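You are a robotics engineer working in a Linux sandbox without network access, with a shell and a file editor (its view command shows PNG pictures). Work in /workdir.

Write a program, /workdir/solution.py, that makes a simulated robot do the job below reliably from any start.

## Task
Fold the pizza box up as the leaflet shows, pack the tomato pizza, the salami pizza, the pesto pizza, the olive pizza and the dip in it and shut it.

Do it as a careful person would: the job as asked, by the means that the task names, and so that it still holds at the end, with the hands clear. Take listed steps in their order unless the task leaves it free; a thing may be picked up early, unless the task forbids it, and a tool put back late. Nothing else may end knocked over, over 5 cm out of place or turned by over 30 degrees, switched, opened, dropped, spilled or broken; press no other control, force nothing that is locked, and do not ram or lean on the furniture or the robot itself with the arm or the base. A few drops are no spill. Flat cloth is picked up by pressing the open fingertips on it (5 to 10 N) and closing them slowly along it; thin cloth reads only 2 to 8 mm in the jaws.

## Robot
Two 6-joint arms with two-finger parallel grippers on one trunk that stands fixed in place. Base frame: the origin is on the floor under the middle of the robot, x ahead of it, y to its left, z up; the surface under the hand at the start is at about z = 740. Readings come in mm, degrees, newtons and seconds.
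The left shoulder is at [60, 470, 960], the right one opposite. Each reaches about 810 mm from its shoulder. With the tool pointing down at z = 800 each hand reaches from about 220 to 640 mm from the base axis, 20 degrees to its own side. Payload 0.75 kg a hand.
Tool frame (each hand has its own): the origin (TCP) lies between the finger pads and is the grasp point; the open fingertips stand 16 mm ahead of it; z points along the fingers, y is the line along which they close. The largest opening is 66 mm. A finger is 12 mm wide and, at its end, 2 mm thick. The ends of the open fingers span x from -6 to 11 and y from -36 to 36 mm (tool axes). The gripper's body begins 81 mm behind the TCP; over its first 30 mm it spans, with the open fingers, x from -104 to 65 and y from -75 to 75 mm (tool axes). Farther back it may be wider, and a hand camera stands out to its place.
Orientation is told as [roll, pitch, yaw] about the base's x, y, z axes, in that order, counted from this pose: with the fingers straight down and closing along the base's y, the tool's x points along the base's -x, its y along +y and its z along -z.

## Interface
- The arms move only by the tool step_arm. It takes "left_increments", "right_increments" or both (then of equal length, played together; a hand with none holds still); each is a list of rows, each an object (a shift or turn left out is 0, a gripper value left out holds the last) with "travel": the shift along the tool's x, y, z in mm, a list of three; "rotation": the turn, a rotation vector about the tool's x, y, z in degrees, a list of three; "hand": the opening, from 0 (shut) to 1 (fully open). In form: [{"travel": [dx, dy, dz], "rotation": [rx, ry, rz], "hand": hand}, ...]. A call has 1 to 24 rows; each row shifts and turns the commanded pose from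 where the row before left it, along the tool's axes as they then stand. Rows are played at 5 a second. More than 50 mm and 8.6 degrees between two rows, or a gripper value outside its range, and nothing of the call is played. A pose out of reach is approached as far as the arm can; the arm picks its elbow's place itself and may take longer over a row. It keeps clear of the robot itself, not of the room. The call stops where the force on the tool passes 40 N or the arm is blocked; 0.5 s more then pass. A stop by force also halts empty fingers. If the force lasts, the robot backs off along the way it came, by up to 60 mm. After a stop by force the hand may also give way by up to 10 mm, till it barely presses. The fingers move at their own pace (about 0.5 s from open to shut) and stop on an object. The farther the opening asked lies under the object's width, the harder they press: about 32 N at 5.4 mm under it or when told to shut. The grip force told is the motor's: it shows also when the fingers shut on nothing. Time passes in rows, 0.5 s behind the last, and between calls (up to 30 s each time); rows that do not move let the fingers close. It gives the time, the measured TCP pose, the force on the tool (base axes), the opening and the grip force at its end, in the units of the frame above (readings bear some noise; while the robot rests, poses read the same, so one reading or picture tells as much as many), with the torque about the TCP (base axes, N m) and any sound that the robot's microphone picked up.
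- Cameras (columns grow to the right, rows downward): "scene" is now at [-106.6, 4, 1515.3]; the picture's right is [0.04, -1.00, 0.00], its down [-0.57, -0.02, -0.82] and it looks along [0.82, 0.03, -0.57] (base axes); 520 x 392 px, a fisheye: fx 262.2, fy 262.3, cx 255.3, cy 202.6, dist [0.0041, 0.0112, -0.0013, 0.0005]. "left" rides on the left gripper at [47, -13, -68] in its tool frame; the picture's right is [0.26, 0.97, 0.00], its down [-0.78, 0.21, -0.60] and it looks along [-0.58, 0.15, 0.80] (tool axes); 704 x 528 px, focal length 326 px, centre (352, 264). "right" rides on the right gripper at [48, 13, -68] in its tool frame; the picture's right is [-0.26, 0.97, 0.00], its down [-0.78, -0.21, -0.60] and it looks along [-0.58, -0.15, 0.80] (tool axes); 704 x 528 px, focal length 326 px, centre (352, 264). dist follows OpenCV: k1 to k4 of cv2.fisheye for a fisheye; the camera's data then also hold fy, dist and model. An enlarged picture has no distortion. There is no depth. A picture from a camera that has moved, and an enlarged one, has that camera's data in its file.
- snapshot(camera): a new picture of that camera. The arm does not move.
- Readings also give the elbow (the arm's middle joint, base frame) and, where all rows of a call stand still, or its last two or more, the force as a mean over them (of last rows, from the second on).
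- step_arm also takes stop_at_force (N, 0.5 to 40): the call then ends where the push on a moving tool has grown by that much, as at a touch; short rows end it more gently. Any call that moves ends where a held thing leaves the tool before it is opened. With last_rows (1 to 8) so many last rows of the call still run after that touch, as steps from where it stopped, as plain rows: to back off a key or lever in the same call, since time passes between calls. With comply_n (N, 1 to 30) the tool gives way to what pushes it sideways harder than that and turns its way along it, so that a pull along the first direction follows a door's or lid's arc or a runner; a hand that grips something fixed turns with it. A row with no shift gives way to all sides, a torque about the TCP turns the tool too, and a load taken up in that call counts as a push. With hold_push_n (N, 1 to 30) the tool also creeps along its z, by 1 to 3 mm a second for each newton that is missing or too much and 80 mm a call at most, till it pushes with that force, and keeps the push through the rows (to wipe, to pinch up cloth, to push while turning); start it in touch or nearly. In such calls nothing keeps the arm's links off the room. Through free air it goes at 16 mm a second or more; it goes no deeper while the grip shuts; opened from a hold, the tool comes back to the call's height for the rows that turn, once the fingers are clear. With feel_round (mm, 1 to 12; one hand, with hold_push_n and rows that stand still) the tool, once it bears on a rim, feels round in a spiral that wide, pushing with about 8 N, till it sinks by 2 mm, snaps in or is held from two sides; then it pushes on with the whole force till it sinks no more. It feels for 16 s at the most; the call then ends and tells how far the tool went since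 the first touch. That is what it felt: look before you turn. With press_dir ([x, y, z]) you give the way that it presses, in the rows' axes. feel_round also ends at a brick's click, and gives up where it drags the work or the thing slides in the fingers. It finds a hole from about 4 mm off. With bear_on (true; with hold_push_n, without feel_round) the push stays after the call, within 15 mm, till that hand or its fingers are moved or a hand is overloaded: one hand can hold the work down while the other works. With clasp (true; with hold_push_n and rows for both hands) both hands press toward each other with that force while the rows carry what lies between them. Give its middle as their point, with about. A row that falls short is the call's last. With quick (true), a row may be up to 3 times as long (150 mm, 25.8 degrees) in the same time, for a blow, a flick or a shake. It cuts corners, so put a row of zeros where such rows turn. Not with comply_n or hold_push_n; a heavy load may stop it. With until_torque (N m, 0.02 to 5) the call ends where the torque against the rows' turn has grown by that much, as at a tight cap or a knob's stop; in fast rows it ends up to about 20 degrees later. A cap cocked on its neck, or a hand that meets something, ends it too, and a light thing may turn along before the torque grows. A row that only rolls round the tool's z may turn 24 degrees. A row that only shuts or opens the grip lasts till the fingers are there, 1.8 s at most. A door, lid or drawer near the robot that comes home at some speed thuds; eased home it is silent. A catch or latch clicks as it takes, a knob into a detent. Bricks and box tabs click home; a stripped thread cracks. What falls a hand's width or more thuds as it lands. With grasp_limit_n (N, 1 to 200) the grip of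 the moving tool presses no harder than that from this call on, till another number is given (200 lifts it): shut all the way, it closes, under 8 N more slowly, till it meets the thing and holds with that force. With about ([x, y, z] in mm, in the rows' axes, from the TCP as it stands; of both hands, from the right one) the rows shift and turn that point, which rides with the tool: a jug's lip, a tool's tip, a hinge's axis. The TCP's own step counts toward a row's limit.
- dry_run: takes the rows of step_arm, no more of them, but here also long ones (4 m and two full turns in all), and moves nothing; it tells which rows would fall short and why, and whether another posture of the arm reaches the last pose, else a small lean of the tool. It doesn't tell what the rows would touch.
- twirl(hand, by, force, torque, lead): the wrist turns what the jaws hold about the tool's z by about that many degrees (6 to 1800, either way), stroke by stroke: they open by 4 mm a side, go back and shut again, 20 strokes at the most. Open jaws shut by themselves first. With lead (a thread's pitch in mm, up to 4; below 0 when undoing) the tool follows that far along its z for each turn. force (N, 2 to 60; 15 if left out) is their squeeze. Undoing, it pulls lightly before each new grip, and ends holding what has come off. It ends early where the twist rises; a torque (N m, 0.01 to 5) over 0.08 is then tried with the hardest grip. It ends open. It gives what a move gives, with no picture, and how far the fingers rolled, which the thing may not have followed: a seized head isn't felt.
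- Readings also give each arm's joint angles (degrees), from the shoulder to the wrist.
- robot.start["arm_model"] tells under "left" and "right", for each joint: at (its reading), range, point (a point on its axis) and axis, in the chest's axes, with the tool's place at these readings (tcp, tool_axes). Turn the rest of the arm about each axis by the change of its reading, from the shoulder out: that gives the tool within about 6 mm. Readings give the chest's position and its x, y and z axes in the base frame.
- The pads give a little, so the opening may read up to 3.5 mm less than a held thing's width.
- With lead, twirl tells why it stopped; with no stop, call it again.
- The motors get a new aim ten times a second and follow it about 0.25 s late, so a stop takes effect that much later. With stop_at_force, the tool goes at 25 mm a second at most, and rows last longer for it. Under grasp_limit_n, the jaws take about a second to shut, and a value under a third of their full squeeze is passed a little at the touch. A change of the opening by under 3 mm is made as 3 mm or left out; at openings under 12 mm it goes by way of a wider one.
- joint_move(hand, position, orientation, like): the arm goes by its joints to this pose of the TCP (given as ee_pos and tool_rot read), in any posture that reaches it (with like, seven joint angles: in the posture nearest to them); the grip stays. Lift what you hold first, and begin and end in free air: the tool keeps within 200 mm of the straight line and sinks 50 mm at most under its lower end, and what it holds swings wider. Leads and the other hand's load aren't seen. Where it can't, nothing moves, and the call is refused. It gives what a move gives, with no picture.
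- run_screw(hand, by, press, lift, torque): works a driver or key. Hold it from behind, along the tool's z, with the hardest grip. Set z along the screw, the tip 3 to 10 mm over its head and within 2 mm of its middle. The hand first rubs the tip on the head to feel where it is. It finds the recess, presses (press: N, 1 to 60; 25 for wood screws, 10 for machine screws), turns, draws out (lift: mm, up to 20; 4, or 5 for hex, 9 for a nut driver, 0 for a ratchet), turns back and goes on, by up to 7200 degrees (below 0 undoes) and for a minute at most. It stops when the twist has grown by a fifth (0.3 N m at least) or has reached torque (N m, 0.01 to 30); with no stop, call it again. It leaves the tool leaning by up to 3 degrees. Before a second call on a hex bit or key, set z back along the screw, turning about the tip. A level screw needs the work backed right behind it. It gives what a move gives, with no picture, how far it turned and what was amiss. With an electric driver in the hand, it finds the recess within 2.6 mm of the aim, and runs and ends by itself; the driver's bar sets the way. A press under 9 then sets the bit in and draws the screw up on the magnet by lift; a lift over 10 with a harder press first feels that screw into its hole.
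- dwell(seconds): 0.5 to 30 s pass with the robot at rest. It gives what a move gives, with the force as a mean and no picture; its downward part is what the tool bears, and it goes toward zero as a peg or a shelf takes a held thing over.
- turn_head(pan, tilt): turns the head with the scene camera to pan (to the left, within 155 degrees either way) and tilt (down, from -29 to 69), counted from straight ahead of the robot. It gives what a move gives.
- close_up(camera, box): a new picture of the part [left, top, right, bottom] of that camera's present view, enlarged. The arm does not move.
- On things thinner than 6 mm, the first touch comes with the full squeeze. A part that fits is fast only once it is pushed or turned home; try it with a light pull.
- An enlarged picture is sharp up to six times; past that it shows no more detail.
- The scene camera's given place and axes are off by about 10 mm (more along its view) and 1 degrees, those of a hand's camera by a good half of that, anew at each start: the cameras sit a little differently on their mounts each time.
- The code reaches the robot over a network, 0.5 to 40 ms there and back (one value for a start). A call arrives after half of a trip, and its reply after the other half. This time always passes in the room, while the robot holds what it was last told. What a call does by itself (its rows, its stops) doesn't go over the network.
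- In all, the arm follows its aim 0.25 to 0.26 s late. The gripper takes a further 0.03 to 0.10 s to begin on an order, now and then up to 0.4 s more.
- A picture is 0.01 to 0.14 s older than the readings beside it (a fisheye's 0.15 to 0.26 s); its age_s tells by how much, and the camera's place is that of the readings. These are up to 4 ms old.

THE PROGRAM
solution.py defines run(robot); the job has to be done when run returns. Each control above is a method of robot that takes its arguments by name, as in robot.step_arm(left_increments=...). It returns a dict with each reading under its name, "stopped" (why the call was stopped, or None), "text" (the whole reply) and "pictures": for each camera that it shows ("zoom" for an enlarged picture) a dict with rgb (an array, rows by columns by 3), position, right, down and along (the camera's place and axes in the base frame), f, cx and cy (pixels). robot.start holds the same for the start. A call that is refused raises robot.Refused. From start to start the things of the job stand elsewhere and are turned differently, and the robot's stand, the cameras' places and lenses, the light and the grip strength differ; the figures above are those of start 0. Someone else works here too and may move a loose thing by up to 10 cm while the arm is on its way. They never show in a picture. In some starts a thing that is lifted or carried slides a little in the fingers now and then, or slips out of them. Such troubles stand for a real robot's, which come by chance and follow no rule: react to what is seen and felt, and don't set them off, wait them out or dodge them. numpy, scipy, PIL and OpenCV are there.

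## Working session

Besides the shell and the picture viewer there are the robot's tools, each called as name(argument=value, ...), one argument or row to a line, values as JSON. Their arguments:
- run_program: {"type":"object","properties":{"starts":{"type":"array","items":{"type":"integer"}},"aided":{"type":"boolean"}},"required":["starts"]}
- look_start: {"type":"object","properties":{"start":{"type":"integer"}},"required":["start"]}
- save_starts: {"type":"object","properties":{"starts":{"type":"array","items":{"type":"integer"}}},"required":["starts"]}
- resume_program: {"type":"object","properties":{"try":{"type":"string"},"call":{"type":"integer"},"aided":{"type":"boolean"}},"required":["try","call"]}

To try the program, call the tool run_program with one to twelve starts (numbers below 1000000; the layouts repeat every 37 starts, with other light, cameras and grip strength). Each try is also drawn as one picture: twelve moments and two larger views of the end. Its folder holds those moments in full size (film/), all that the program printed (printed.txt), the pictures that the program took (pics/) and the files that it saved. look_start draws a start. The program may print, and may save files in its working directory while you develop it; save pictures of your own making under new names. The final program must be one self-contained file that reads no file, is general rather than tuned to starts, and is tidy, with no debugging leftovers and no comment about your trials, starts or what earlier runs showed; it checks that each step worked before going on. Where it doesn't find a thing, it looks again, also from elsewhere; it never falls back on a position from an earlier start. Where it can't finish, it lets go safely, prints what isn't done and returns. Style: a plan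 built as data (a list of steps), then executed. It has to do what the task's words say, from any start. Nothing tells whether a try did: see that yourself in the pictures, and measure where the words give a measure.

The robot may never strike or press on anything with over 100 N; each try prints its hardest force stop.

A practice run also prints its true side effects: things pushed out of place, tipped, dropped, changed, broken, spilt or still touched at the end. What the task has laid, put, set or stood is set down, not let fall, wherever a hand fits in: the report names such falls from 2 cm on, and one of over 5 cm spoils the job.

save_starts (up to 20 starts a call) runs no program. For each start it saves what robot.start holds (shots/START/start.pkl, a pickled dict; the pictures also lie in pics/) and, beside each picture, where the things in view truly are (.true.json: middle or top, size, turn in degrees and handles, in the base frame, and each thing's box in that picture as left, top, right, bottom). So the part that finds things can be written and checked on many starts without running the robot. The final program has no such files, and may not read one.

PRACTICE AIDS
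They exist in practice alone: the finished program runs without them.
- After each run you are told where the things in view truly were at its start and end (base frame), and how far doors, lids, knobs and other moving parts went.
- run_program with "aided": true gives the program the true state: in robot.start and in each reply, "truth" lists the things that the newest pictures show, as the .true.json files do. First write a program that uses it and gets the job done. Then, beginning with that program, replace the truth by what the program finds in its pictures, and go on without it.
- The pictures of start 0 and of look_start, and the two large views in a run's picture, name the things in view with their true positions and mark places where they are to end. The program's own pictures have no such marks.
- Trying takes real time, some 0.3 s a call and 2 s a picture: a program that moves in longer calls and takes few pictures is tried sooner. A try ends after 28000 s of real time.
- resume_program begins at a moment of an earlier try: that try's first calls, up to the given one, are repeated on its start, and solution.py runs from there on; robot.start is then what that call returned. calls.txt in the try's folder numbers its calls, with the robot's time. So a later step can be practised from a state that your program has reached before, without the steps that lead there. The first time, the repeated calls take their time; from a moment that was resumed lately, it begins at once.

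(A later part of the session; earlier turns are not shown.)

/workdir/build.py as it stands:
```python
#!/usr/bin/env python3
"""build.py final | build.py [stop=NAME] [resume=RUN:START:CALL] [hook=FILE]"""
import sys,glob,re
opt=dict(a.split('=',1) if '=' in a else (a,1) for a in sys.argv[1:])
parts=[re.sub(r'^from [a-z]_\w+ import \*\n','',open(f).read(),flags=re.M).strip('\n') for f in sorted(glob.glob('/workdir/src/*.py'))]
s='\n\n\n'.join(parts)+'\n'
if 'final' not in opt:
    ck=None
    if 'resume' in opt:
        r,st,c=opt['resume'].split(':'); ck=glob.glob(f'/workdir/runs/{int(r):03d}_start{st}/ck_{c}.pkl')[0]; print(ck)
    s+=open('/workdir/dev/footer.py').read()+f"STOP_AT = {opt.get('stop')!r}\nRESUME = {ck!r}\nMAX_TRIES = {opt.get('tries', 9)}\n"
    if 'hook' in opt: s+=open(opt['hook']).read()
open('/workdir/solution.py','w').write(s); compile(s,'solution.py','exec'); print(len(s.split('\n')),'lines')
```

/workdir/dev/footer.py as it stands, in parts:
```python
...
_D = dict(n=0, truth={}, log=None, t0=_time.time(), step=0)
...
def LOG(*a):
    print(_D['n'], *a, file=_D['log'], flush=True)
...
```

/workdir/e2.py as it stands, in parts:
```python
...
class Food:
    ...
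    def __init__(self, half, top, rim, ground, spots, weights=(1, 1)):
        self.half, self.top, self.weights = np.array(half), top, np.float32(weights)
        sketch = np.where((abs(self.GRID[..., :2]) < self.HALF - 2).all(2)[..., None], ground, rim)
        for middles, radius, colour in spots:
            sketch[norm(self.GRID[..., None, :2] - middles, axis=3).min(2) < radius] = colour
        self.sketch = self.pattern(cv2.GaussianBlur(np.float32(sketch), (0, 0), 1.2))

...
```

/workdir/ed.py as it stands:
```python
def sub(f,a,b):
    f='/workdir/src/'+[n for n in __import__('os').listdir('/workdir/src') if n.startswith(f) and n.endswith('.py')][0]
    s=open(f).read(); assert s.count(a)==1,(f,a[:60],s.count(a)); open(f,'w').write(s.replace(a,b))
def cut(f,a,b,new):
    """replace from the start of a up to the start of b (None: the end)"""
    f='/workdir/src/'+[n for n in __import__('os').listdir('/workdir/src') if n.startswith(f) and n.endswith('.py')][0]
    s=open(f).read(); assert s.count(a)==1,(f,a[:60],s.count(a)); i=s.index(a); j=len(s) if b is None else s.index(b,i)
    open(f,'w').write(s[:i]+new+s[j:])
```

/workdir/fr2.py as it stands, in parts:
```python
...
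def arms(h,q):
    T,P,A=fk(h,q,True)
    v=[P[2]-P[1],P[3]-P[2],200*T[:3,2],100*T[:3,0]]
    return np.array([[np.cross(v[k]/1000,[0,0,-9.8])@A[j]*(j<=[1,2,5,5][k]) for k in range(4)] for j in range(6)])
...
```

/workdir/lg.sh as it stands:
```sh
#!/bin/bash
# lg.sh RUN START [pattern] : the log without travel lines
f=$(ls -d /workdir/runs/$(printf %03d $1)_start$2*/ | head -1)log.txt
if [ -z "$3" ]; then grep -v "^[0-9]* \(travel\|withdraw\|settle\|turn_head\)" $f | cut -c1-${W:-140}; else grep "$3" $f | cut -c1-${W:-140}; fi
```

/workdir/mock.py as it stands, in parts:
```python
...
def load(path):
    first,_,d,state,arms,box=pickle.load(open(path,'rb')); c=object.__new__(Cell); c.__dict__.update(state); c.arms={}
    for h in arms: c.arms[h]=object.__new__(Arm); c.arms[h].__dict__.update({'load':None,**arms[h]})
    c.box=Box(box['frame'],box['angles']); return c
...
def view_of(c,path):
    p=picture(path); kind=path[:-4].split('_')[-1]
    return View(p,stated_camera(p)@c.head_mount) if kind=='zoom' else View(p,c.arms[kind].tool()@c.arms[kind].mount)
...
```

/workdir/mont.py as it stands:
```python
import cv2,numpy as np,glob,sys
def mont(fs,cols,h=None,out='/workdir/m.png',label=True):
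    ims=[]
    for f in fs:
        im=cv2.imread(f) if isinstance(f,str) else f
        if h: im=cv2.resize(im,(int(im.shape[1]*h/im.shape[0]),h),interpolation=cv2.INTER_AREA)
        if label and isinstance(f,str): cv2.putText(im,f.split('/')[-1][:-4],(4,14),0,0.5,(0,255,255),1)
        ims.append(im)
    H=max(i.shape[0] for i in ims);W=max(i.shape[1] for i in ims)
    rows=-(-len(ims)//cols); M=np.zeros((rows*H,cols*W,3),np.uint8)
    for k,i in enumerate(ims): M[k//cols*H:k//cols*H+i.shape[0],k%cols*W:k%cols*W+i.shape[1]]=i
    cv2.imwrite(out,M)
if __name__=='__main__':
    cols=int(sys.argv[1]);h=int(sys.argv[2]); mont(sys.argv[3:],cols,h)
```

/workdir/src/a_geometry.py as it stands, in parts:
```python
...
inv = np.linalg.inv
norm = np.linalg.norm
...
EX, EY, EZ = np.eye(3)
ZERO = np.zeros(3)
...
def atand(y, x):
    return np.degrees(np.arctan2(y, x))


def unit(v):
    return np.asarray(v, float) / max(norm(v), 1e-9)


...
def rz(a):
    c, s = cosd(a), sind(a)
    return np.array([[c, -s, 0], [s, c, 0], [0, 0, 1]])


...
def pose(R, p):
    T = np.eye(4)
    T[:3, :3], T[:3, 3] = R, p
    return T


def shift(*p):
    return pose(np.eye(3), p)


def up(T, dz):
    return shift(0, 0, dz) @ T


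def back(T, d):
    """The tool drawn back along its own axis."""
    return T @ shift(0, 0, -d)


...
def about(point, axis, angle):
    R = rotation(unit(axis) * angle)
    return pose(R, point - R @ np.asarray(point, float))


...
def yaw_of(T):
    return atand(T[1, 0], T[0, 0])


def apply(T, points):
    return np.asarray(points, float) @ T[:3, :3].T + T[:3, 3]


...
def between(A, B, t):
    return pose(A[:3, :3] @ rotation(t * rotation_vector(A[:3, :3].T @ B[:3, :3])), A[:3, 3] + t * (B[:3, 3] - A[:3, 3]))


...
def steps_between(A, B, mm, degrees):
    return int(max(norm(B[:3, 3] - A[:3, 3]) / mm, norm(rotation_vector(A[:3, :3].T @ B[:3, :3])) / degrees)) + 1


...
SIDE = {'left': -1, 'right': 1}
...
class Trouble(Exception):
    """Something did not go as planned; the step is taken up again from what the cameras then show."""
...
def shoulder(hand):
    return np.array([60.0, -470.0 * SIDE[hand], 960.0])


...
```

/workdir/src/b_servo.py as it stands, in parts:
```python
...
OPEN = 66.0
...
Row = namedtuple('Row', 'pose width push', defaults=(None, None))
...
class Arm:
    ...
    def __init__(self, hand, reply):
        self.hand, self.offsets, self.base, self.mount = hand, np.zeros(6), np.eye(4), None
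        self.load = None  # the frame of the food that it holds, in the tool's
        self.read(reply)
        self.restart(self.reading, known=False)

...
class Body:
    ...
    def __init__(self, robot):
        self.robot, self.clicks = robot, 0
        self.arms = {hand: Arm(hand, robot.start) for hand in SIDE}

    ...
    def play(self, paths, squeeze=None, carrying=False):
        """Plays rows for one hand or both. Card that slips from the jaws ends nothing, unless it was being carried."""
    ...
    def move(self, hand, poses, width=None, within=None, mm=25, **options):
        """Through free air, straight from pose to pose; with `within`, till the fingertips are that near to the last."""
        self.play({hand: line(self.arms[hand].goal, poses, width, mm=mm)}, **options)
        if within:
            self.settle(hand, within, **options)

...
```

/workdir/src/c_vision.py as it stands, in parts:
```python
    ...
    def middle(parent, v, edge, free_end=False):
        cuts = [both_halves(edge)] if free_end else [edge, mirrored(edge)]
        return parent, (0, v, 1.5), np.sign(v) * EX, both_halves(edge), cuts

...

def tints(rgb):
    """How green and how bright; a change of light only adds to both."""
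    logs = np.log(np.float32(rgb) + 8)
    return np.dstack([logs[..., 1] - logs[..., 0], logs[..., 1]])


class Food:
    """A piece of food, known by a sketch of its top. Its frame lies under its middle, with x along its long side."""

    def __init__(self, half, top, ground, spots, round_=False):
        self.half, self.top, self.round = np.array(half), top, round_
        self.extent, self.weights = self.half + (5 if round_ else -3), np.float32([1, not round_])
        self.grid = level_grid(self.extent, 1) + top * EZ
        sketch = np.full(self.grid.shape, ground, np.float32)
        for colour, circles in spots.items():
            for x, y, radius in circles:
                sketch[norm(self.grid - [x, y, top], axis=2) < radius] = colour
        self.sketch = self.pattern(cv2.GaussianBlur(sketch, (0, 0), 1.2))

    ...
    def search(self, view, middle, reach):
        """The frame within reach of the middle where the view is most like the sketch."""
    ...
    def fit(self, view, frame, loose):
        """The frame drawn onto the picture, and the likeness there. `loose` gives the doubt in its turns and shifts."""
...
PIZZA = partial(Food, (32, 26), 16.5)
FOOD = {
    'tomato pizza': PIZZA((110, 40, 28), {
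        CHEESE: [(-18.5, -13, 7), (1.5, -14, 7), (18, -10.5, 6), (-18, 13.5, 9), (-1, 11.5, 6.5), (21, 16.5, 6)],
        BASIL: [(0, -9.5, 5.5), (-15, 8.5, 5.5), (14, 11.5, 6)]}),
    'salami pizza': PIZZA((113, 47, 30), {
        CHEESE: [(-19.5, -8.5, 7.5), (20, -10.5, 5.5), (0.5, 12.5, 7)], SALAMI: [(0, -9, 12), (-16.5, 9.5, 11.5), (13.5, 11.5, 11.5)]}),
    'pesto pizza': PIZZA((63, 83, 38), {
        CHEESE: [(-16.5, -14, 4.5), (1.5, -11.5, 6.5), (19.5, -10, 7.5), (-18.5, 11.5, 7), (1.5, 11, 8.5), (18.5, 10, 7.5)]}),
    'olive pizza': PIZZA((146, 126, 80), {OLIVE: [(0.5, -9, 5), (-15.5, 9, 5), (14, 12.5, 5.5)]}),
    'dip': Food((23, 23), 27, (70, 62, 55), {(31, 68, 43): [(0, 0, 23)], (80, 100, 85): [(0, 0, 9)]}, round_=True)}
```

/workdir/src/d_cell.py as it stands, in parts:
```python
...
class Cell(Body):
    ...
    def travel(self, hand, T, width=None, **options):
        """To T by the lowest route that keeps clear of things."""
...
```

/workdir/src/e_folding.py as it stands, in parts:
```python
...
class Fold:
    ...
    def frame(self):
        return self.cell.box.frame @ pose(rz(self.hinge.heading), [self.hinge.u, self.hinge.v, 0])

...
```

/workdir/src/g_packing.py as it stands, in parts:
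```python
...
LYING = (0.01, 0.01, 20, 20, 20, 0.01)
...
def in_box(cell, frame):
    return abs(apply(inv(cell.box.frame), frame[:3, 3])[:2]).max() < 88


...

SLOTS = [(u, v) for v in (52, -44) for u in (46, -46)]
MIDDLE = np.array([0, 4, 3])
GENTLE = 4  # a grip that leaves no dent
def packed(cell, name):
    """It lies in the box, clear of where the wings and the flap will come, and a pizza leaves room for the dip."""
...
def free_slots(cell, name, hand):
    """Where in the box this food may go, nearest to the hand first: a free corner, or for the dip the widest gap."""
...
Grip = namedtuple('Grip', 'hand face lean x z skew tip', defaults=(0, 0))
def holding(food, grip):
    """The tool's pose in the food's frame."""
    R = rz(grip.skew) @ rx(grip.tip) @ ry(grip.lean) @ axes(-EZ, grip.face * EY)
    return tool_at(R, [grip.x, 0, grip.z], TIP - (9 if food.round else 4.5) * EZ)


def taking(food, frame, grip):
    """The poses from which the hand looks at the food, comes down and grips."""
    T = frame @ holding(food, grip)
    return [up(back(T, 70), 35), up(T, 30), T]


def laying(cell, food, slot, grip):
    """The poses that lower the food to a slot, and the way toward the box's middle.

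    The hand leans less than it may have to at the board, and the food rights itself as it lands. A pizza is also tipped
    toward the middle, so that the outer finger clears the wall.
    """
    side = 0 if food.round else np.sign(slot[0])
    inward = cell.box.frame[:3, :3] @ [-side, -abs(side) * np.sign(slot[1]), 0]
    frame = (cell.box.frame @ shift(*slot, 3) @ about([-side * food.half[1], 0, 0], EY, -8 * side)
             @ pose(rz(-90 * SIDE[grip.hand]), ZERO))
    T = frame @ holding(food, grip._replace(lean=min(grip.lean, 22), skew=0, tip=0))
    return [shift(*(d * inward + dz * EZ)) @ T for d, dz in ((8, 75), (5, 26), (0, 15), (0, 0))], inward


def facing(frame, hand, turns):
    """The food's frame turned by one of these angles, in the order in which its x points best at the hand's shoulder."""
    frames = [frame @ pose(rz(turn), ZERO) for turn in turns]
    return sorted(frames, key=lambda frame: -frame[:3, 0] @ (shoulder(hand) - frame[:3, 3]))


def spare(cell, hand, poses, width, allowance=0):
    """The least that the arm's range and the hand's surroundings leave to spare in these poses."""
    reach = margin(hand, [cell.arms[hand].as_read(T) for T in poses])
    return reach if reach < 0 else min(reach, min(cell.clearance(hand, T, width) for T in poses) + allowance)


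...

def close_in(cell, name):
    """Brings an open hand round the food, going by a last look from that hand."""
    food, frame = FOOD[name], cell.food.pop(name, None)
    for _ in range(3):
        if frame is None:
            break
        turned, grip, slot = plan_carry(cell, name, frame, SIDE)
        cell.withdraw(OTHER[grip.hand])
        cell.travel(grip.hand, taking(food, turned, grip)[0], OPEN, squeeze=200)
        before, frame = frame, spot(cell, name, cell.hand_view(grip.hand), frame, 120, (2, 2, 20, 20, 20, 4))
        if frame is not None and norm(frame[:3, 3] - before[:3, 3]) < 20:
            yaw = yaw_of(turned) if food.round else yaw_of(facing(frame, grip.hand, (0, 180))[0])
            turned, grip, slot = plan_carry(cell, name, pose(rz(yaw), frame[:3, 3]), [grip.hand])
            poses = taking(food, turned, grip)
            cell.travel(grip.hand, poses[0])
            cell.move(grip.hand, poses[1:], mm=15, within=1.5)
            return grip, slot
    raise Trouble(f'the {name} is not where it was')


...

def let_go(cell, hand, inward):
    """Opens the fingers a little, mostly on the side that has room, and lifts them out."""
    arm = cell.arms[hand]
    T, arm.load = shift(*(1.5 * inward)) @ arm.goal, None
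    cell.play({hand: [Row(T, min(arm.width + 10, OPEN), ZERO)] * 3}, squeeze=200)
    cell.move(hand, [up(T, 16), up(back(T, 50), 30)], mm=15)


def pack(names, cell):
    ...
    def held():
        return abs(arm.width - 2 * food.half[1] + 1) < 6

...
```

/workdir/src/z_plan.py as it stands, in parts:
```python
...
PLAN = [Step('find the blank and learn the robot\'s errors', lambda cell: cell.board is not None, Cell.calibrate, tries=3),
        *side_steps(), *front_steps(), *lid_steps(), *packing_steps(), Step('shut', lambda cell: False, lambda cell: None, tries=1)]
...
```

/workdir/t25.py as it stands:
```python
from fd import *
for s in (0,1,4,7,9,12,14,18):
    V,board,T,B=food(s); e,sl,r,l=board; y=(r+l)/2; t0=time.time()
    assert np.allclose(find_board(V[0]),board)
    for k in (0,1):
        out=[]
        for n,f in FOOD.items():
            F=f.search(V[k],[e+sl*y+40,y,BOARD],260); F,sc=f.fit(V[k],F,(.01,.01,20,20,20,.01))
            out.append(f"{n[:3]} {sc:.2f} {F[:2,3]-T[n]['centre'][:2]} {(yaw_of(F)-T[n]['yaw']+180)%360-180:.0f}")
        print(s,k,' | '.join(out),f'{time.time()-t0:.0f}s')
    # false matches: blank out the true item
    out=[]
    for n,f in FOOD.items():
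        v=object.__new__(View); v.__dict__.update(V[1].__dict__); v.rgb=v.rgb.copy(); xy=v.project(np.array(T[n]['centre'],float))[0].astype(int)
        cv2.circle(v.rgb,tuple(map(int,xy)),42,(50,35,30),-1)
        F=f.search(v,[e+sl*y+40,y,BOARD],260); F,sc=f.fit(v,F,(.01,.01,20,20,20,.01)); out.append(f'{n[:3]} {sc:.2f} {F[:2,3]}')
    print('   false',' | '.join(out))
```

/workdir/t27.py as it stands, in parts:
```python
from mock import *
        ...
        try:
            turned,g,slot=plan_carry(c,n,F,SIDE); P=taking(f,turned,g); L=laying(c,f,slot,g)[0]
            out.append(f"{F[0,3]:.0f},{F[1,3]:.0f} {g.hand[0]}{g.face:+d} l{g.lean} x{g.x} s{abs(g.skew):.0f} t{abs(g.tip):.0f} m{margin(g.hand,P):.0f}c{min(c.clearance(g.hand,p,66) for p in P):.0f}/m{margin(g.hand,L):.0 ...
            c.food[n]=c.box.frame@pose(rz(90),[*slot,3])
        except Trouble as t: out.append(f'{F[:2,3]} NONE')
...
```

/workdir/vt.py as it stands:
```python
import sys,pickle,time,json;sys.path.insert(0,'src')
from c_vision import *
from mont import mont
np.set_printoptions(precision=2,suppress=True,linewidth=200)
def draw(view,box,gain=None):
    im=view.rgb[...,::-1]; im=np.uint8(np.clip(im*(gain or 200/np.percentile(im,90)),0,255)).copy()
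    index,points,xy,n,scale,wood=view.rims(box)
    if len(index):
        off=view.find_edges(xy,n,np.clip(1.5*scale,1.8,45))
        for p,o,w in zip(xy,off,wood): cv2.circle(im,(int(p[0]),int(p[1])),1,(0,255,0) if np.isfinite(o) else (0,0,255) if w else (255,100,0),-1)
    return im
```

```bash
cd /workdir && ls runs/093_start2/pics | grep png | tail -16; f=$(ls runs/093_start2/pics/*zoom.png | tail -3 | tr '\n' ' '); g=$(ls runs/093_start2/pics/*left.png | sed -n 4,5p| tr '\n' ' '); h=$(ls runs/093_start2/pics/*right.png | tail -1); python3 mont.py 3 480 $f $g $h
```

```text
963_zoom.png
964_zoom.png
965_zoom.png
967_left.png
971_right.png
975_right.png
979_left.png
982_zoom.png
983_left.png
984_right.png
985_zoom.png
986_zoom.png
987_zoom.png
989_left.png
993_right.png
997_right.png
```

View /workdir/m.png

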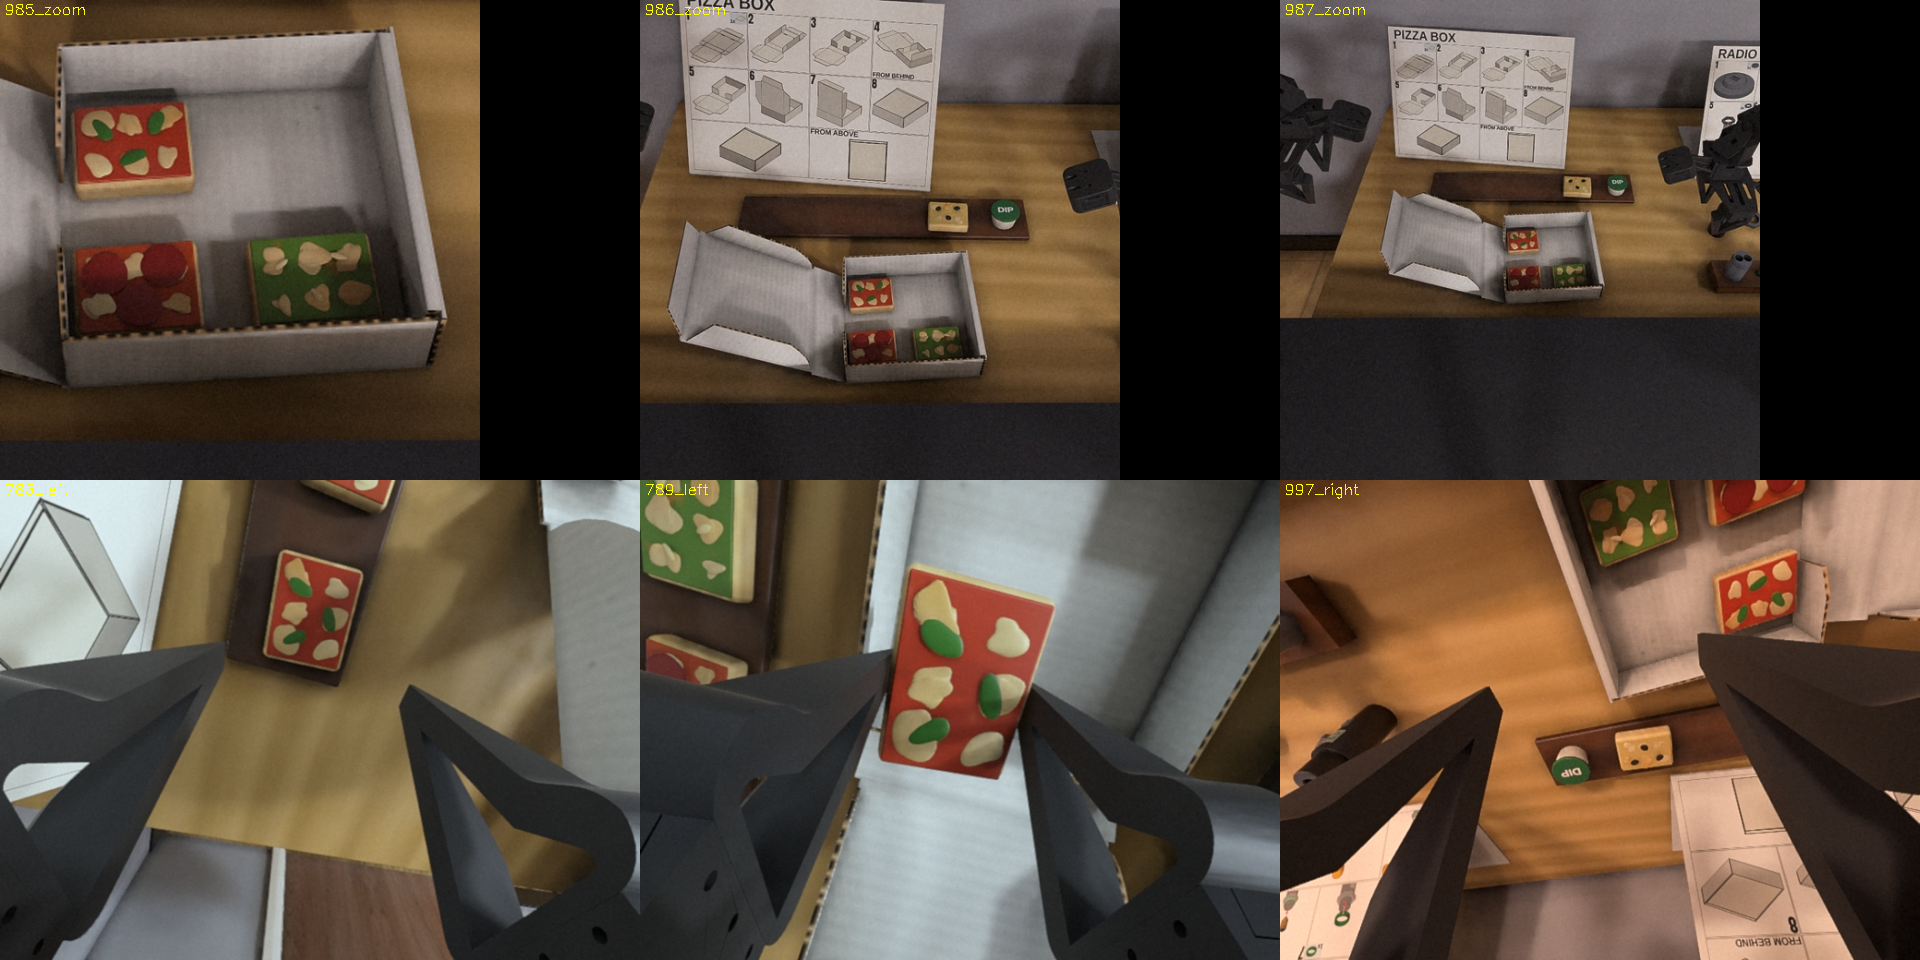

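```bash
cd /workdir && cat > e6.py <<'EOF'
from ed import *
cut('c','def tints(rgb):','class Food:','''def tints(rgb):
    """How green, how blue and how bright; a change of light only adds to them."""
    red, green, blue = np.moveaxis(np.log(np.float32(rgb) + 8), -1, 0)
    return np.dstack([green - red, blue - green, green])


''')
sub('c',"def __init__(self, half, top, ground, spots, round_=False):","def __init__(self, half, top, weights, ground, spots, round_=False):")
sub('c',"np.float32([1, not round_])","np.float32(weights)")
sub('c',"PIZZA((110, 40, 28)","PIZZA((1, 0.5, 0.3), (110, 40, 28)")
sub('c',"PIZZA((113, 47, 30)","PIZZA((1, 0.5, 0.4), (113, 47, 30)")
sub('c',"PIZZA((63, 83, 38)","PIZZA((1, 0.5, 0.1), (63, 83, 38)")
sub('c',"PIZZA((146, 126, 80)","PIZZA((1, 1, 0.7), (146, 126, 80)")
sub('c',"Food((23, 23), 27, (70","Food((23, 23), 27, (1, 0, 0), (70")
EOF
python3 e6.py; python3 t25.py | cut -c1-200 | grep -v "^[0-9]* 0"; cat > t28.py <<'EOF'
from mock import *
c=load('runs/093_start2/ck_912.pkl')
for f in ('985_zoom','986_zoom','987_zoom'):
    v=view_of(c,f'runs/093_start2/pics/{f}.png'); out=[]
    for n,food in FOOD.items():
        F=food.search(v,[*c.box.frame[:2,3],743],100); F,sc=food.fit(v,F,LYING); out.append(f'{n[:3]} {sc:.2f} {apply(inv(c.box.frame),F[:3,3])[:2]}')
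    print(' | '.join(out))
EOF
python3 t28.py
```

```text
0 1 tom 0.93 [-3.16  0.86] -0 | sal 0.94 [-2.29  1.16] 0 | pes 0.89 [-1.04  1.79] -0 | oli 0.92 [0.07 0.87] -1 | dip 0.93 [-1.36  1.46] 91 9s
   false tom 0.40 [584.82  67.95] | sal 0.47 [605.46 190.23] | pes 0.50 [620.18 169.72] | oli 0.35 [564.15 191.75] | dip 0.00 [ 345.48 -286.  ]
1 1 tom 0.93 [-0.28  0.88] 0 | sal 0.94 [-0.48  0.08] 0 | pes 0.89 [0.63 0.67] 0 | oli 0.91 [0.66 0.39] -0 | dip 0.93 [-0.54  1.33] 85 9s
   false tom 0.00 [ 343.15 -409.  ] | sal 0.45 [608.55  73.21] | pes 0.49 [578.5   70.73] | oli 0.35 [612.68  79.63] | dip 0.00 [ 343.15 -409.  ]
4 1 tom 0.93 [-1.35  1.38] -0 | sal 0.94 [-0.21  1.34] -0 | pes 0.90 [0.29 1.75] -1 | oli 0.90 [0.44 1.78] -1 | dip 0.93 [-0.79  1.98] 91 9s
   false tom 0.41 [511.02 114.17] | sal 0.46 [525.87 237.47] | pes 0.50 [521.29 218.02] | oli 0.44 [858.55 -26.03] | dip 0.00 [ 275.34 -240.  ]
7 1 tom 0.93 [0.56 0.11] -0 | sal 0.94 [-0.47  0.25] -0 | pes 0.90 [-0.17  0.75] -1 | oli 0.92 [-0.11 -0.19] -1 | dip 0.93 [-1.16  0.  ] 87 8s
   false tom 0.00 [ 281.64 -185.  ] | sal 0.47 [497.8   25.91] | pes 0.49 [539.46 242.46] | oli 0.46 [880.27 156.62] | dip 0.00 [ 282.65 -185.71]
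9 1 tom 0.93 [ 0.15 -1.95] -0 | sal 0.94 [ 0.28 -1.94] -0 | pes 0.90 [-0.37 -1.47] -1 | oli 0.92 [-0.09 -2.06] -1 | dip 0.93 [-2.92 -0.87] 86 9s
   false tom 0.00 [ 314.77 -428.  ] | sal 0.46 [561.43  50.61] | pes 0.50 [556.64  30.32] | oli 0.45 [ 923.3  -269.38] | dip 0.00 [ 314.77 -428.  ]
12 1 tom 0.91 [2.91 1.96] 0 | sal 0.91 [1.89 2.68] 1 | pes 0.89 [0.07 2.17] 0 | oli 0.78 [1.14 1.89] 0 | dip 0.91 [-3.91  2.23] -87 9s
   false tom 0.39 [ 543.9 -126. ] | sal 0.45 [ 567.56 -239.13] | pes 0.48 [ 546.78 -200.39] | oli 0.41 [902.04 -41.21] | dip 0.00 [ 301.35 -293.  ]
14 1 tom 0.93 [ 1.09 -1.83] -0 | sal 0.94 [ 0.09 -2.35] -0 | pes 0.89 [ 0.31 -1.68] -1 | oli 0.91 [-0.67 -1.28] -1 | dip 0.93 [-3.01 -1.  ] 93 9s
   false tom 0.00 [ 354.88 -222.  ] | sal 0.46 [642.49 251.5 ] | pes 0.51 [631.59 233.19] | oli 0.45 [965.74  12.12] | dip 0.00 [ 354.88 -222.  ]
18 1 tom 0.93 [-0.1  -0.87] -0 | sal 0.94 [ 0.08 -0.58] -0 | pes 0.90 [0.3 0.2] -1 | oli 0.91 [ 0.54 -0.9 ] -1 | dip 0.93 [-1.41  0.76] 81 9s
   false tom 0.00 [ 279.65 -407.5 ] | sal 0.46 [ 562.38 -305.12] | pes 0.50 [506.8   51.84] | oli 0.38 [ 299.12 -259.9 ] | dip 0.00 [ 279.65 -407.5 ]
tom 0.91 [43.66 51.47] | sal 0.83 [-43.75  52.32] | pes 0.83 [-43.95 -36.19] | oli 0.29 [-59.09 -73.26] | dip 0.47 [-7.23 52.67]
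tom 0.93 [43.45 51.33] | sal 0.84 [-44.14  52.29] | pes 0.84 [-44.17 -36.34] | oli 0.30 [-58.93 -72.94] | dip 0.49 [-7.15 52.23]
tom 0.90 [43.4  51.16] | sal 0.83 [-44.27  52.04] | pes 0.78 [-44.22 -36.64] | oli 0.30 [-58.9  -72.74] | dip 0.49 [-7.23 52.28]
```

```bash
cd /workdir && cat > e7.py <<'EOF'
from ed import *
sub('g',"abs(arm.width - 2 * food.half[1] + 1) < 6","33 < arm.width < 56")
sub('g',"""    The hand leans less than it may have to at the board, and the food rights itself as it lands. A pizza is also tipped
    toward the middle, so that the outer finger clears the wall.
""","""    Beside a wall the hand leans less than it may have to at the board, and the food rights itself as it lands. A pizza
    is also tipped toward the middle, so that the outer finger clears the side wall.
""")
sub('g',"""    T = frame @ holding(food, grip._replace(lean=min(grip.lean, 22), skew=0, tip=0))
""","""    lean = 8 if slot[1] * SIDE[grip.hand] < -25 else min(grip.lean, 22)
    T = frame @ holding(food, grip._replace(lean=lean, skew=0, tip=0))
""")
sub('g',"shift(*(1.5 * inward)) @ arm.goal","shift(*(2.5 * inward)) @ arm.goal")
sub('g',"min(arm.width + 10, OPEN)","min(arm.width + 11, OPEN)")
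sub('g',"inward = cell.box.frame[:3, :3] @ [-side, -abs(side) * np.sign(slot[1]), 0]","inward, along = (cell.box.frame[:3, :3] * [-side, -abs(side) * np.sign(slot[1]), 0]).T[:2]")
sub('g',"[shift(*(d * inward + dz * EZ)) @ T for d, dz in ((8, 75), (5, 26), (0, 15), (0, 0))], inward","[shift(*(d * (inward + along) + dz * EZ)) @ T for d, dz in ((8, 75), (5, 26), (0, 15), (0, 0))], inward")
sub('g',"SLOTS = [(u, v) for v in (52, -44) for u in (46, -46)]","SLOTS = [(u, v) for v in (51, -43) for u in (47, -47)]")
EOF
python3 e7.py; python3 t27.py 0 7 8 12 14; cat > hook_lean.py <<'EOF'
_plan_carry = plan_carry
def plan_carry(cell, name, frame, hands):
    turned, grip, slot = _plan_carry(cell, name, frame, hands)
    if name.startswith('pesto') and not in_box(cell, frame): grip = grip._replace(lean=39, x=12, skew=-14, tip=7)
    if name.startswith('olive') and not in_box(cell, frame): grip = grip._replace(lean=34, x=0, skew=-10, tip=7)
    LOG('PLAN', name, turned[:3, 3], _D['truth'][name]['centre'], round(yaw_of(turned)), grip, slot)
    return turned, grip, slot
_as_held = as_held
def as_held(cell, food, grip):
    g = _as_held(cell, food, grip); LOG('HELD', round(g.x, 1), round(g.z, 1)); return g
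_find_food = find_food
def HOOK(cell):
    PLAN[:] = PLAN
EOF
./build.py resume=93:2:759 stop=shut hook=hook_lean.py tries=2
```

```text
0 613,162 l+1 l22 x0 s0 t4 m5c4/m23c-1 | 606,64 l+1 l34 x0 s14 t7 m4c2/m27c-1 | 599,-34 r+1 l34 x6 s10 t7 m3c2/m34c-1 | 592,-131 r+1 l22 x0 s0 t0 m7c6/m31c-1 | 586,-222 r+1 l15 x0 s0 t0 m21c15/m30c10 2s
7 524,266 l+1 l15 x0 s0 t0 m29c6/m23c-1 | 530,168 l+1 l15 x0 s0 t0 m21c6/m27c-1 | 535,70 l+1 l15 x0 s0 t0 m8c6/m11c-2 | 540,-27 r+1 l22 x0 s0 t4 m4c4/m34c-1 | 544,-118 r+1 l15 x0 s0 t0 m17c15/m30c10 1s
8 605,129 l+1 l22 x0 s0 t7 m5c2/m23c-1 | 592,32 l+1 l39 x12 s14 t7 m3c2/m28c-1 | 579,-65 r+1 l22 x6 s0 t4 m4c4/m34c-1 | 566,-162 r+1 l15 x0 s0 t0 m15c6/m31c-1 | 554,-252 r+1 l15 x0 s0 t0 m28c14/m30c10 1s
12 555,-228 r+1 l15 x0 s0 t0 m21c6/m34c-1 | 563,-131 r+1 l15 x0 s0 t0 m11c6/m31c-1 | 571,-33 r+1 l28 x0 s0 t7 m3c2/m27c-4 | 579,65 l+1 l22 x6 s6 t7 m3c2/m23c-1 | 586,155 l+1 l15 x0 s0 t0 m14c15/m22c10 1s
14 620,228 l+1 l15 x0 s0 t0 m5c6/m23c-1 | 614,131 l+1 l22 x12 s0 t7 m3c2/m28c-1 | 607,33 l+1 l39 x12 s14 t7 m3c2/m17c-4 | 601,-65 r+1 l28 x6 s0 t7 m4c2/m34c-1 | 595,-156 r+1 l15 x0 s0 t0 m12c15/m30c10 2s
/workdir/runs/093_start2/ck_759.pkl
2124 lines
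```

resume_program(
  try="093_start2",
  call=759,
  aided=true,
)

```text
start 2: the program ran to its end; ended at 1352 s after 44 calls; force stops 0; side effects: none; picture: runs/094_start2/film.png
truly, at the start (base frame, mm): pizza box middle [271.0, 4.0, 741.0], turned 1.0 degrees; tomato pizza middle [528.0, 186.0, 759.0], turned -87.0 degrees; pizza box inside top [271.0, 5.0, 743.0], turned 1.0 degrees; salami pizza middle [528.0, 88.0, 759.0], turned -92.0 degrees; pesto pizza middle [527.0, -10.0, 759.0], turned -88.0 degrees; olive pizza middle [527.0, -108.0, 759.0], turned -93.0 degrees; dip middle [527.0, -199.0, 763.0], turned -90.0 degrees; pizza box wall top middle [273.0, -141.0, 741.0], turned to -0.0 degrees (shut 90.0, open 0.0); pizza box front wall middle [273.0, -113.0, 741.0], turned to -0.0 degrees (shut 90.0, open 0.0); pizza box right front ear middle [384.0, -112.0, 741.0], turned to -0.0 degrees (shut 90.0, open 0.0); pizza box inner wall middle [274.0, -169.0, 741.0], turned to 0.0 degrees (shut 90.0, open 0.0); pizza box right side middle [382.0, 6.0, 741.0], turned to 0.0 degrees (shut 90.0, open 0.0); pizza box back wall middle [268.0, 120.0, 741.0], turned to -0.0 degrees (shut 90.0, open 0.0); pizza box right back ear middle [380.0, 122.0, 741.0], turned to 0.0 degrees (shut 90.0, open 0.0); pizza box right lid wing middle [368.0, 237.0, 741.0], turned to 0.0 degrees (shut 90.0, open 0.0); pizza box lid middle [266.0, 232.0, 741.0], turned to 0.0 degrees (shut 90.0, open 0.0)
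truly, at the end (base frame, mm): pizza box middle [338.0, -37.0, 741.0], turned 4.0 degrees; tomato pizza middle [378.0, 17.0, 752.0], turned -85.0 degrees; pizza box inside top [338.0, -35.0, 743.0], turned 4.0 degrees; salami pizza middle [291.0, 12.0, 752.0], turned -85.0 degrees; pesto pizza middle [527.0, -15.0, 759.0], turned -96.0 degrees; olive pizza middle [527.0, -108.0, 759.0], turned -93.0 degrees; dip middle [527.0, -199.0, 763.0], turned -90.0 degrees; pizza box lid flap middle [320.0, 241.0, 889.0], turned to 46.6 degrees (shut 90.0, open 0.0); battery barrel middle [298.0, -397.0, 783.0], turned -90.0 degrees; microphone handle middle [418.0, -407.0, 792.0], turned -90.0 degrees; cell holder middle [298.0, -437.0, 753.0], turned -90.0 degrees; pizza box wall top middle [343.0, -125.0, 792.0], turned to 81.7 degrees (shut 90.0, open 0.0); pizza box front wall middle [343.0, -128.0, 767.0], turned to 89.5 degrees (shut 90.0, open 0.0); pizza box left front ear middle [285.0, -128.0, 767.0], turned to 89.6 degrees (shut 90.0, open 0.0); pizza box inner wall middle [343.0, -121.0, 768.0], turned to 97.4 degrees (shut 90.0, open 0.0); pizza box lid middle [325.0, 167.0, 820.0], turned to -0.7 degrees (shut 90.0, open 0.0)
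truly, parts that move: pizza box wall top turns from 90 (shut) to 0 (open) degrees: -0 at the start, -0 to 81.7 on the way, 81.7 at the end; pizza box front wall turns from 90 (shut) to 0 (open) degrees: -0 at the start, -0 to 89.5 on the way, 89.5 at the end; pizza box right front ear turns from 90 (shut) to 0 (open) degrees: -0 at the start, -0 to 89.6 on the way, 89.6 at the end; pizza box inner wall turns from 90 (shut) to 0 (open) degrees: 0 at the start, 0 to 97.4 on the way, 97.4 at the end; pizza box right side turns from 90 (shut) to 0 (open) degrees: 0 at the start, 0 to 89.9 on the way, 89.7 at the end; pizza box back wall turns from 90 (shut) to 0 (open) degrees: -0 at the start, -0 to 35.6 on the way, 35.4 at the end; pizza box right back ear turns from 90 (shut) to 0 (open) degrees: 0 at the start, 0 to 88.4 on the way, 88.4 at the end; pizza box right lid wing turns from 90 (shut) to 0 (open) degrees: 0 at the start, 0 to 102.3 on the way, 102.3 at the end
pack the pesto pizza: stopped in row 4 (right hand): the held thing left the tool; the commanded pose is now the measured one
pack the pesto pizza: stopped in row 4 (right hand): the held thing left the tool; the commanded pose is now the measured one
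calls 803 first not done: pack the pesto pizza
```

```bash
cd /workdir && W=170 ./lg.sh 94 2
```

```text
759 ==== ATTEMPT pack the pesto pizza fw=90 wt=82 iw=97 bw=35 flap=47 fs=90 ffe=90 fbe=88 fwg=102 ns=89 nfe=90 nbe=88 nwg=97 box338,-37,741,4,0
759 PLAN pesto pizza [529.7  -8.1 750. ] [528.0, -10.0, 759.0] -89 Grip(hand='right', face=1, lean=39, x=12, z=10.5, skew=-14, tip=7) (-47, -43)
762 PLAN pesto pizza [529.3  -8.6 750.3] [528.0, -10.0, 759.0] -89 Grip(hand='right', face=1, lean=39, x=12, z=10.5, skew=-14, tip=7) (-47, -43)
764 close_in r:e[-0.2 -0.   0. ] F[-4. -2.  4.] w65.8 g0.2  
765 pack r:e[0.4 2.7 0.7] F[ 0. -0.  1.] w52.1 g4.1 pes528,-9,760,-88,1 
766 pack r:e[-0.5  1.3 -2.9] F[-0.  0. -2.] w35.0 g0.0 pes528,-13,759,-92,0 stopped in row 4 (right hand): the held thing left the tool; the commanded pose is now the mea
767 pack  
779 LOOK [340.2 -35.9 740. ] 3.7 d[2.2 1.1] -0.3 m637/14 rms0.35 wt=88.2(82) iw=102.9(97)
781 ==== RESULT 759 pack the pesto pizza  t32
781 ==== ATTEMPT pack the pesto pizza fw=90 wt=82 iw=97 bw=35 flap=47 fs=90 ffe=90 fbe=88 fwg=102 ns=89 nfe=90 nbe=88 nwg=97 box338,-37,741,4,0
781 PLAN pesto pizza [529.6 -11.2 750. ] [528.0, -13.0, 759.0] -93 Grip(hand='right', face=1, lean=39, x=12, z=10.5, skew=-14, tip=7) (-47, -43)
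784 PLAN pesto pizza [529.5 -11.5 750.3] [528.0, -13.0, 759.0] -93 Grip(hand='right', face=1, lean=39, x=12, z=10.5, skew=-14, tip=7) (-47, -43)
786 close_in r:e[-0.1  0.6  0.6] F[-4. -4.  2.] w66.1 g0.1  
787 pack r:e[0.  1.9 0.1] F[-2. -0.  1.] w53.2 g2.5 pes528,-12,760,-94,0 
788 pack r:e[-1.6  0.5 -1.9] F[-1. -1. -2.] w31.1 g0.1 pes527,-15,759,-96,0 stopped in row 4 (right hand): the held thing left the tool; the commanded pose is now the mea
789 pack  
801 LOOK [340.1 -35.7 740. ] 3.7 d[2.1 1.3] -0.3 m623/12 rms0.37 wt=88.1(82) iw=102.9(97)
803 ==== RESULT 781 pack the pesto pizza  t65
803 END fw=90 wt=82 iw=97 bw=35 flap=47 fs=90 ffe=90 fbe=88 fwg=102 ns=89 nfe=90 nbe=88 nwg=97 box338,-37,741,4,0
```

```bash
cd /workdir && cat > e8.py <<'EOF'
from ed import *
cut('g','def laying(cell','def facing(','''def slot_frame(cell, slot, hand):
    return cell.box.frame @ pose(rz(-90 * SIDE[hand]), [*slot, 3])


def most_lean(slot, hand):
    """How far a hand may lean in the box without meeting the wall at its own end."""
    return 8 if slot[1] * SIDE[hand] < -25 else 22


def inward(cell, food, slot):
    """The ways across and along the box that lead from a pizza's slot toward the middle."""
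    return (cell.box.frame[:3, :2] * -np.sign(slot) * (not food.round)).T


def laying(cell, food, slot, grip):
    """The poses that lower the food to a slot.

    The hand leans less than it may have to at the board, and the food rights itself as it lands. A pizza is also tipped
    toward the middle, so that the outer finger clears the side wall.
    """
    frame, (across, along) = slot_frame(cell, slot, grip.hand), inward(cell, food, slot)
    tipped = about(frame[:3, 3] + food.half[1] * across, np.cross(EZ, across), 8)
    T = tipped @ frame @ holding(food, grip._replace(lean=min(grip.lean, most_lean(slot, grip.hand)), skew=0, tip=0))
    return [shift(*(d * (across + along) + dz * EZ)) @ T for d, dz in ((8, 75), (5, 26), (0, 15), (0, 0))]


''')
cut('g','def plan_carry(','def close_in(','''def plan_grip(cell, name, frame, hands):
    """The food's frame, the grip and the slot: the squarest and most upright way that leaves room enough, or else the most."""
    food, options, inside = FOOD[name], [], in_box(cell, frame)
    tweaks = [(0, 0, 0), (6, 0, 0), (0, 0, 4), (6, 0, 4), *product((6, 14), (10, 15), (4, 7))]
    if food.round or inside:
        tweaks = [(0, 0, tip) for tip in ((0,) if food.round else (0, 9, -9))]
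    for hand, face, lean in product(hands, (1, -1), (8, 15, 22, 28, 34, 39, 45)):
        if inside and lean > most_lean(apply(inv(cell.box.frame), frame[:3, 3]), hand):
            continue
        grip, slots = Grip(hand, face, lean, 0, 24 if food.round else 10.5), free_slots(cell, name, hand)
        if inside:
            slots = sorted(slots, key=lambda slot: norm(slot_frame(cell, slot, hand)[:2, 3] - frame[:2, 3]))[:1]
        rooms = [(min(spare(cell, hand, laying(cell, food, slot, grip), 49, 8), 3), slot) for slot in slots]
        room, slot = max(rooms, key=lambda option: option[0], default=(-99, None))
        for turned in facing(frame, hand, range(0, 360, 30))[:6] if food.round else facing(frame, hand, (0, 180))[:1]:
            s = np.sign(apply(inv(turned), shoulder(hand))[1])
            options += [(abs(lean - 13) + x + 3 * skew + 2 * abs(tip), room, turned, grip._replace(x=x, skew=s * skew, tip=-s * tip), slot)
                        for x, skew, tip in tweaks if skew or lean < 45]
    best, plan = -8, None
    for _, room, turned, grip, slot in sorted(options, key=lambda option: option[0]):
        if room > best + 0.5:
            poses = taking(food, turned, grip)
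            room = min(room, spare(cell, grip.hand, poses + [up(poses[-1], 60)], OPEN, 1 + abs(grip.tip) / 4))
        if room > best + 0.5:
            best, plan = room, (turned, grip, slot)
    if plan is None:
        raise Trouble(f'no hand can take the {name}')
    return plan


''')
sub('g',"turned, grip, slot = plan_carry(cell, name, frame, SIDE)","turned, grip, slot = plan_grip(cell, name, frame, SIDE)")
sub('g',"turned, grip, slot = plan_carry(cell, name, pose","turned, grip, slot = plan_grip(cell, name, pose")
sub('g',"            return grip, slot\n","            return turned, grip, slot\n")
cut('g','def let_go(cell',None,'''def holds_food(arm):
    return 33 < arm.width < 58


def let_go(cell, hand, room=ZERO):
    """Opens the fingers a little, mostly toward the side that has room, and lifts them out."""
    arm = cell.arms[hand]
    T, arm.load = shift(*(2.5 * room)) @ arm.goal, None
    cell.play({hand: [Row(T, min(arm.width + 11, OPEN), ZERO)] * 3}, squeeze=200)
    cell.move(hand, [up(T, 16), up(back(T, 50), 30)], mm=15)


def shove(cell, hand, frame, goal):
    """Slides the food in the fingers from its frame to the goal."""
    T = inv(frame) @ cell.arms[hand].goal
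    shares = np.linspace(0, 1, steps_between(frame, goal, 3, 3) + 1)
    cell.play({hand: [Row(between(frame, goal, t) @ T) for t in shares]}, GENTLE, carrying=True)


def carry(cell, name, grip, slot):
    """Lifts the food in the fingers and lowers it into its slot. If the way there fails, it is put back."""
    food, hand, careful = FOOD[name], grip.hand, dict(squeeze=GENTLE, carrying=True)
    arm = cell.arms[hand]
    home, arm.load = arm.goal, inv(holding(food, grip))
    try:
        cell.move(hand, [up(home, 4), up(home, 12), up(home, 50)], mm=15, **careful)
        cell.travel(hand, laying(cell, food, slot, grip)[0], **careful)
        poses = laying(cell, food, slot, as_held(cell, food, grip))
        if not holds_food(arm):
            raise Trouble(f'the {name} has slipped out of the fingers')
        cell.move(hand, poses[:-1], mm=15, within=1.2, **careful)
        cell.move(hand, poses[-1:], mm=4, **careful)
    except Trouble:
        cell.play({hand: [Row(arm.goal, 0)] * 8}, GENTLE)
        if holds_food(arm):
            cell.travel(hand, up(home, 40), squeeze=GENTLE)
            cell.move(hand, [home], mm=8, squeeze=GENTLE)
            let_go(cell, hand)
        raise
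    finally:
        arm.load = None


def pack(names, cell):
    """Takes the first of these that is not yet packed a stage farther.

    A pizza too far off for a square grip is first turned toward the arm, and one that lies near its slot is slid there.
    """
    name = next(name for name in names if not packed(cell, name))
    food, cell.notes['packing'] = FOOD[name], True
    frame, grip, slot = close_in(cell, name)
    hand, goal = grip.hand, slot_frame(cell, slot, grip.hand)
    for rows in (1, 4):
        cell.play({hand: [Row(cell.arms[hand].goal, 0)] * rows}, GENTLE)
    if not holds_food(cell.arms[hand]):
        raise Trouble(f'the {name} is not in the fingers')
    if grip.skew:
        x, y, _ = apply(inv(frame), shoulder(hand))
        shove(cell, hand, frame, frame @ pose(rz(np.clip(atand(y, x), -35, 35)), 8 * unit([x, y, 0])))
        return let_go(cell, hand)
    if steps_between(frame, goal, 25, 25) == 1 and not food.round:
        shove(cell, hand, frame, up(goal, frame[2, 3] - goal[2, 3]))
    else:
        carry(cell, name, grip._replace(tip=0), slot)
    let_go(cell, hand, inward(cell, food, slot)[0])
''')
EOF
python3 e8.py; sed -i 's/plan_carry/plan_grip/; s/laying(c,f,slot,g)\[0\]/laying(c,f,slot,g)/' t27.py; sed -i 's/^            c.food\[n\]=c.box.frame/            if g.skew:\n                x,y,_=apply(inv(turned),shoulder(g.hand)); F=turned@pose(rz(np.clip(atand(y,x),-35,35)*.8),6*unit([x,y,0])); turned,g,slot=plan_grip(c,n,F,SIDE); out[-1]+=f" >> {g.hand[0]} l{g.lean} x{g.x} s{g.skew} t{g.tip}"\n            c.food[n]=c.box.frame/' t27.py; python3 t27.py 0 1 5 8 9 11 12 13 14; cat > hook_lean.py <<'EOF'
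_plan_grip = plan_grip
def plan_grip(cell, name, frame, hands):
    turned, grip, slot = _plan_grip(cell, name, frame, hands)
    if name.startswith('pesto') and not in_box(cell, frame):
        grip = grip._replace(lean=39, x=14, skew=-15, tip=7) if abs(yaw_of(turned) + 89) < 8 else grip._replace(lean=39, x=6, tip=4)
    if name.startswith('olive') and not in_box(cell, frame): grip = grip._replace(lean=28, x=0, skew=0, tip=4)
    LOG('PLAN', name, turned[:3, 3], _D['truth'][name]['centre'], round(yaw_of(turned)), *grip, slot)
    return turned, grip, slot
_as_held = as_held
def as_held(cell, food, grip):
    g = _as_held(cell, food, grip); LOG('HELD', round(g.x, 1), round(g.z, 1)); return g
EOF
./build.py resume=93:2:759 stop=shut hook=hook_lean.py tries=3
```

```text
0 613,162 l+1 l15 x6 s0 t4 m4c4/m23c-1 | 606,64 l+1 l39 x6 s10 t7 m3c2/m28c-1 >> l l28 x0 s0.0 t-0.0 | 599,-34 r-1 l39 x6 s10 t4 m3c4/m34c-1 >> r l28 x6 s-0.0 t0.0 | 592,-131 r+1 l15 x6 s0 t0 m4c6/m31c-1 | 586,-222 r+1 l15 x0 s0 t0 m21c15/m30c10 2s
1 591,44 l+1 l28 x6 s10 t7 m5c2/m23c-1 >> l l22 x6 s0.0 t-0.0 | 594,-53 r+1 l28 x6 s10 t7 m5c2/m34c-1 >> r l22 x6 s-0.0 t0.0 | 596,-151 r+1 l22 x0 s0 t0 m4c6/m31c-1 | 599,-249 r-1 l15 x0 s0 t0 m13c6/m24c-2 | 601,-340 r+1 l15 x0 s0 t0 m19c15/m30c10 2s
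5 563,164 l+1 l15 x0 s0 t0 m14c6/m23c-1 | 560,66 l+1 l28 x0 s0 t0 m3c6/m27c-1 | 558,-32 r+1 l28 x6 s0 t4 m4c4/m34c-1 | 556,-130 r+1 l15 x0 s0 t0 m12c6/m31c-1 | 553,-221 r+1 l15 x0 s0 t0 m26c15/m30c10 1s
8 605,129 l+1 l28 x6 s0 t4 m3c4/m23c-1 | 592,32 l+1 l39 x6 s15 t7 m3c2/m28c-1 >> l l34 x0 s0.0 t-0.0 | 579,-65 r+1 l28 x6 s0 t0 m4c6/m34c-1 | 566,-162 r+1 l15 x0 s0 t0 m15c6/m31c-1 | 554,-252 r+1 l15 x0 s0 t0 m28c14/m30c10 2s
9 567,25 l+1 l34 x0 s0 t4 m3c4/m23c-1 | 567,-73 r+1 l22 x6 s0 t0 m3c6/m34c-1 | 568,-171 r+1 l15 x0 s0 t0 m13c6/m31c-1 | 568,-269 r-1 l15 x0 s0 t0 m21c6/m24c-2 | 569,-360 r+1 l28 x0 s0 t0 m25c1/m27c9 2s
11 563,-284 r-1 l15 x0 s0 t0 m22c6/m33c-1 | 559,-186 r+1 l15 x0 s0 t0 m17c6/m31c-1 | 555,-88 r+1 l15 x6 s0 t0 m4c6/m26c-2 | 552,10 l+1 l39 x0 s0 t4 m3c4/m23c-1 | 548,101 l+1 l15 x0 s0 t0 m6c10/m22c10 1s
12 555,-228 r+1 l15 x0 s0 t0 m21c6/m34c-1 | 563,-131 r+1 l15 x0 s0 t0 m11c6/m31c-1 | 571,-33 r+1 l34 x0 s0 t4 m3c4/m27c-4 | 579,65 l+1 l22 x6 s10 t7 m5c2/m23c-1 >> l l22 x0 s0.0 t-0.0 | 586,155 l+1 l15 x0 s0 t0 m14c15/m22c10 2s
13 588,207 l+1 l15 x0 s0 t0 m13c6/m23c-1 | 587,109 l+1 l28 x0 s0 t0 m3c6/m27c-1 | 587,11 l+1 l39 x6 s10 t7 m4c2/m16c-4 >> l l34 x0 s0.0 t-0.0 | 587,-87 r+1 l22 x0 s0 t4 m3c4/m34c-1 | 587,-178 r+1 l15 x0 s0 t0 m16c15/m30c10 2s
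14 620,228 l+1 l15 x0 s0 t0 m5c6/m23c-1 | 614,131 l+1 l15 x6 s10 t7 m3c2/m28c-1 >> l l15 x6 s0.0 t-0.0 | 607,33 l+1 l45 x14 s10 t7 m3c2/m17c-4 >> l l34 x0 s0.0 t-0.0 | 601,-65 r+1 l39 x0 s0 t4 m4c4/m34c-1 | 595,-156 r+1 l15 x0 s0 t0 m12c15/m30c10 2s
/workdir/runs/093_start2/ck_759.pkl
2164 lines
```

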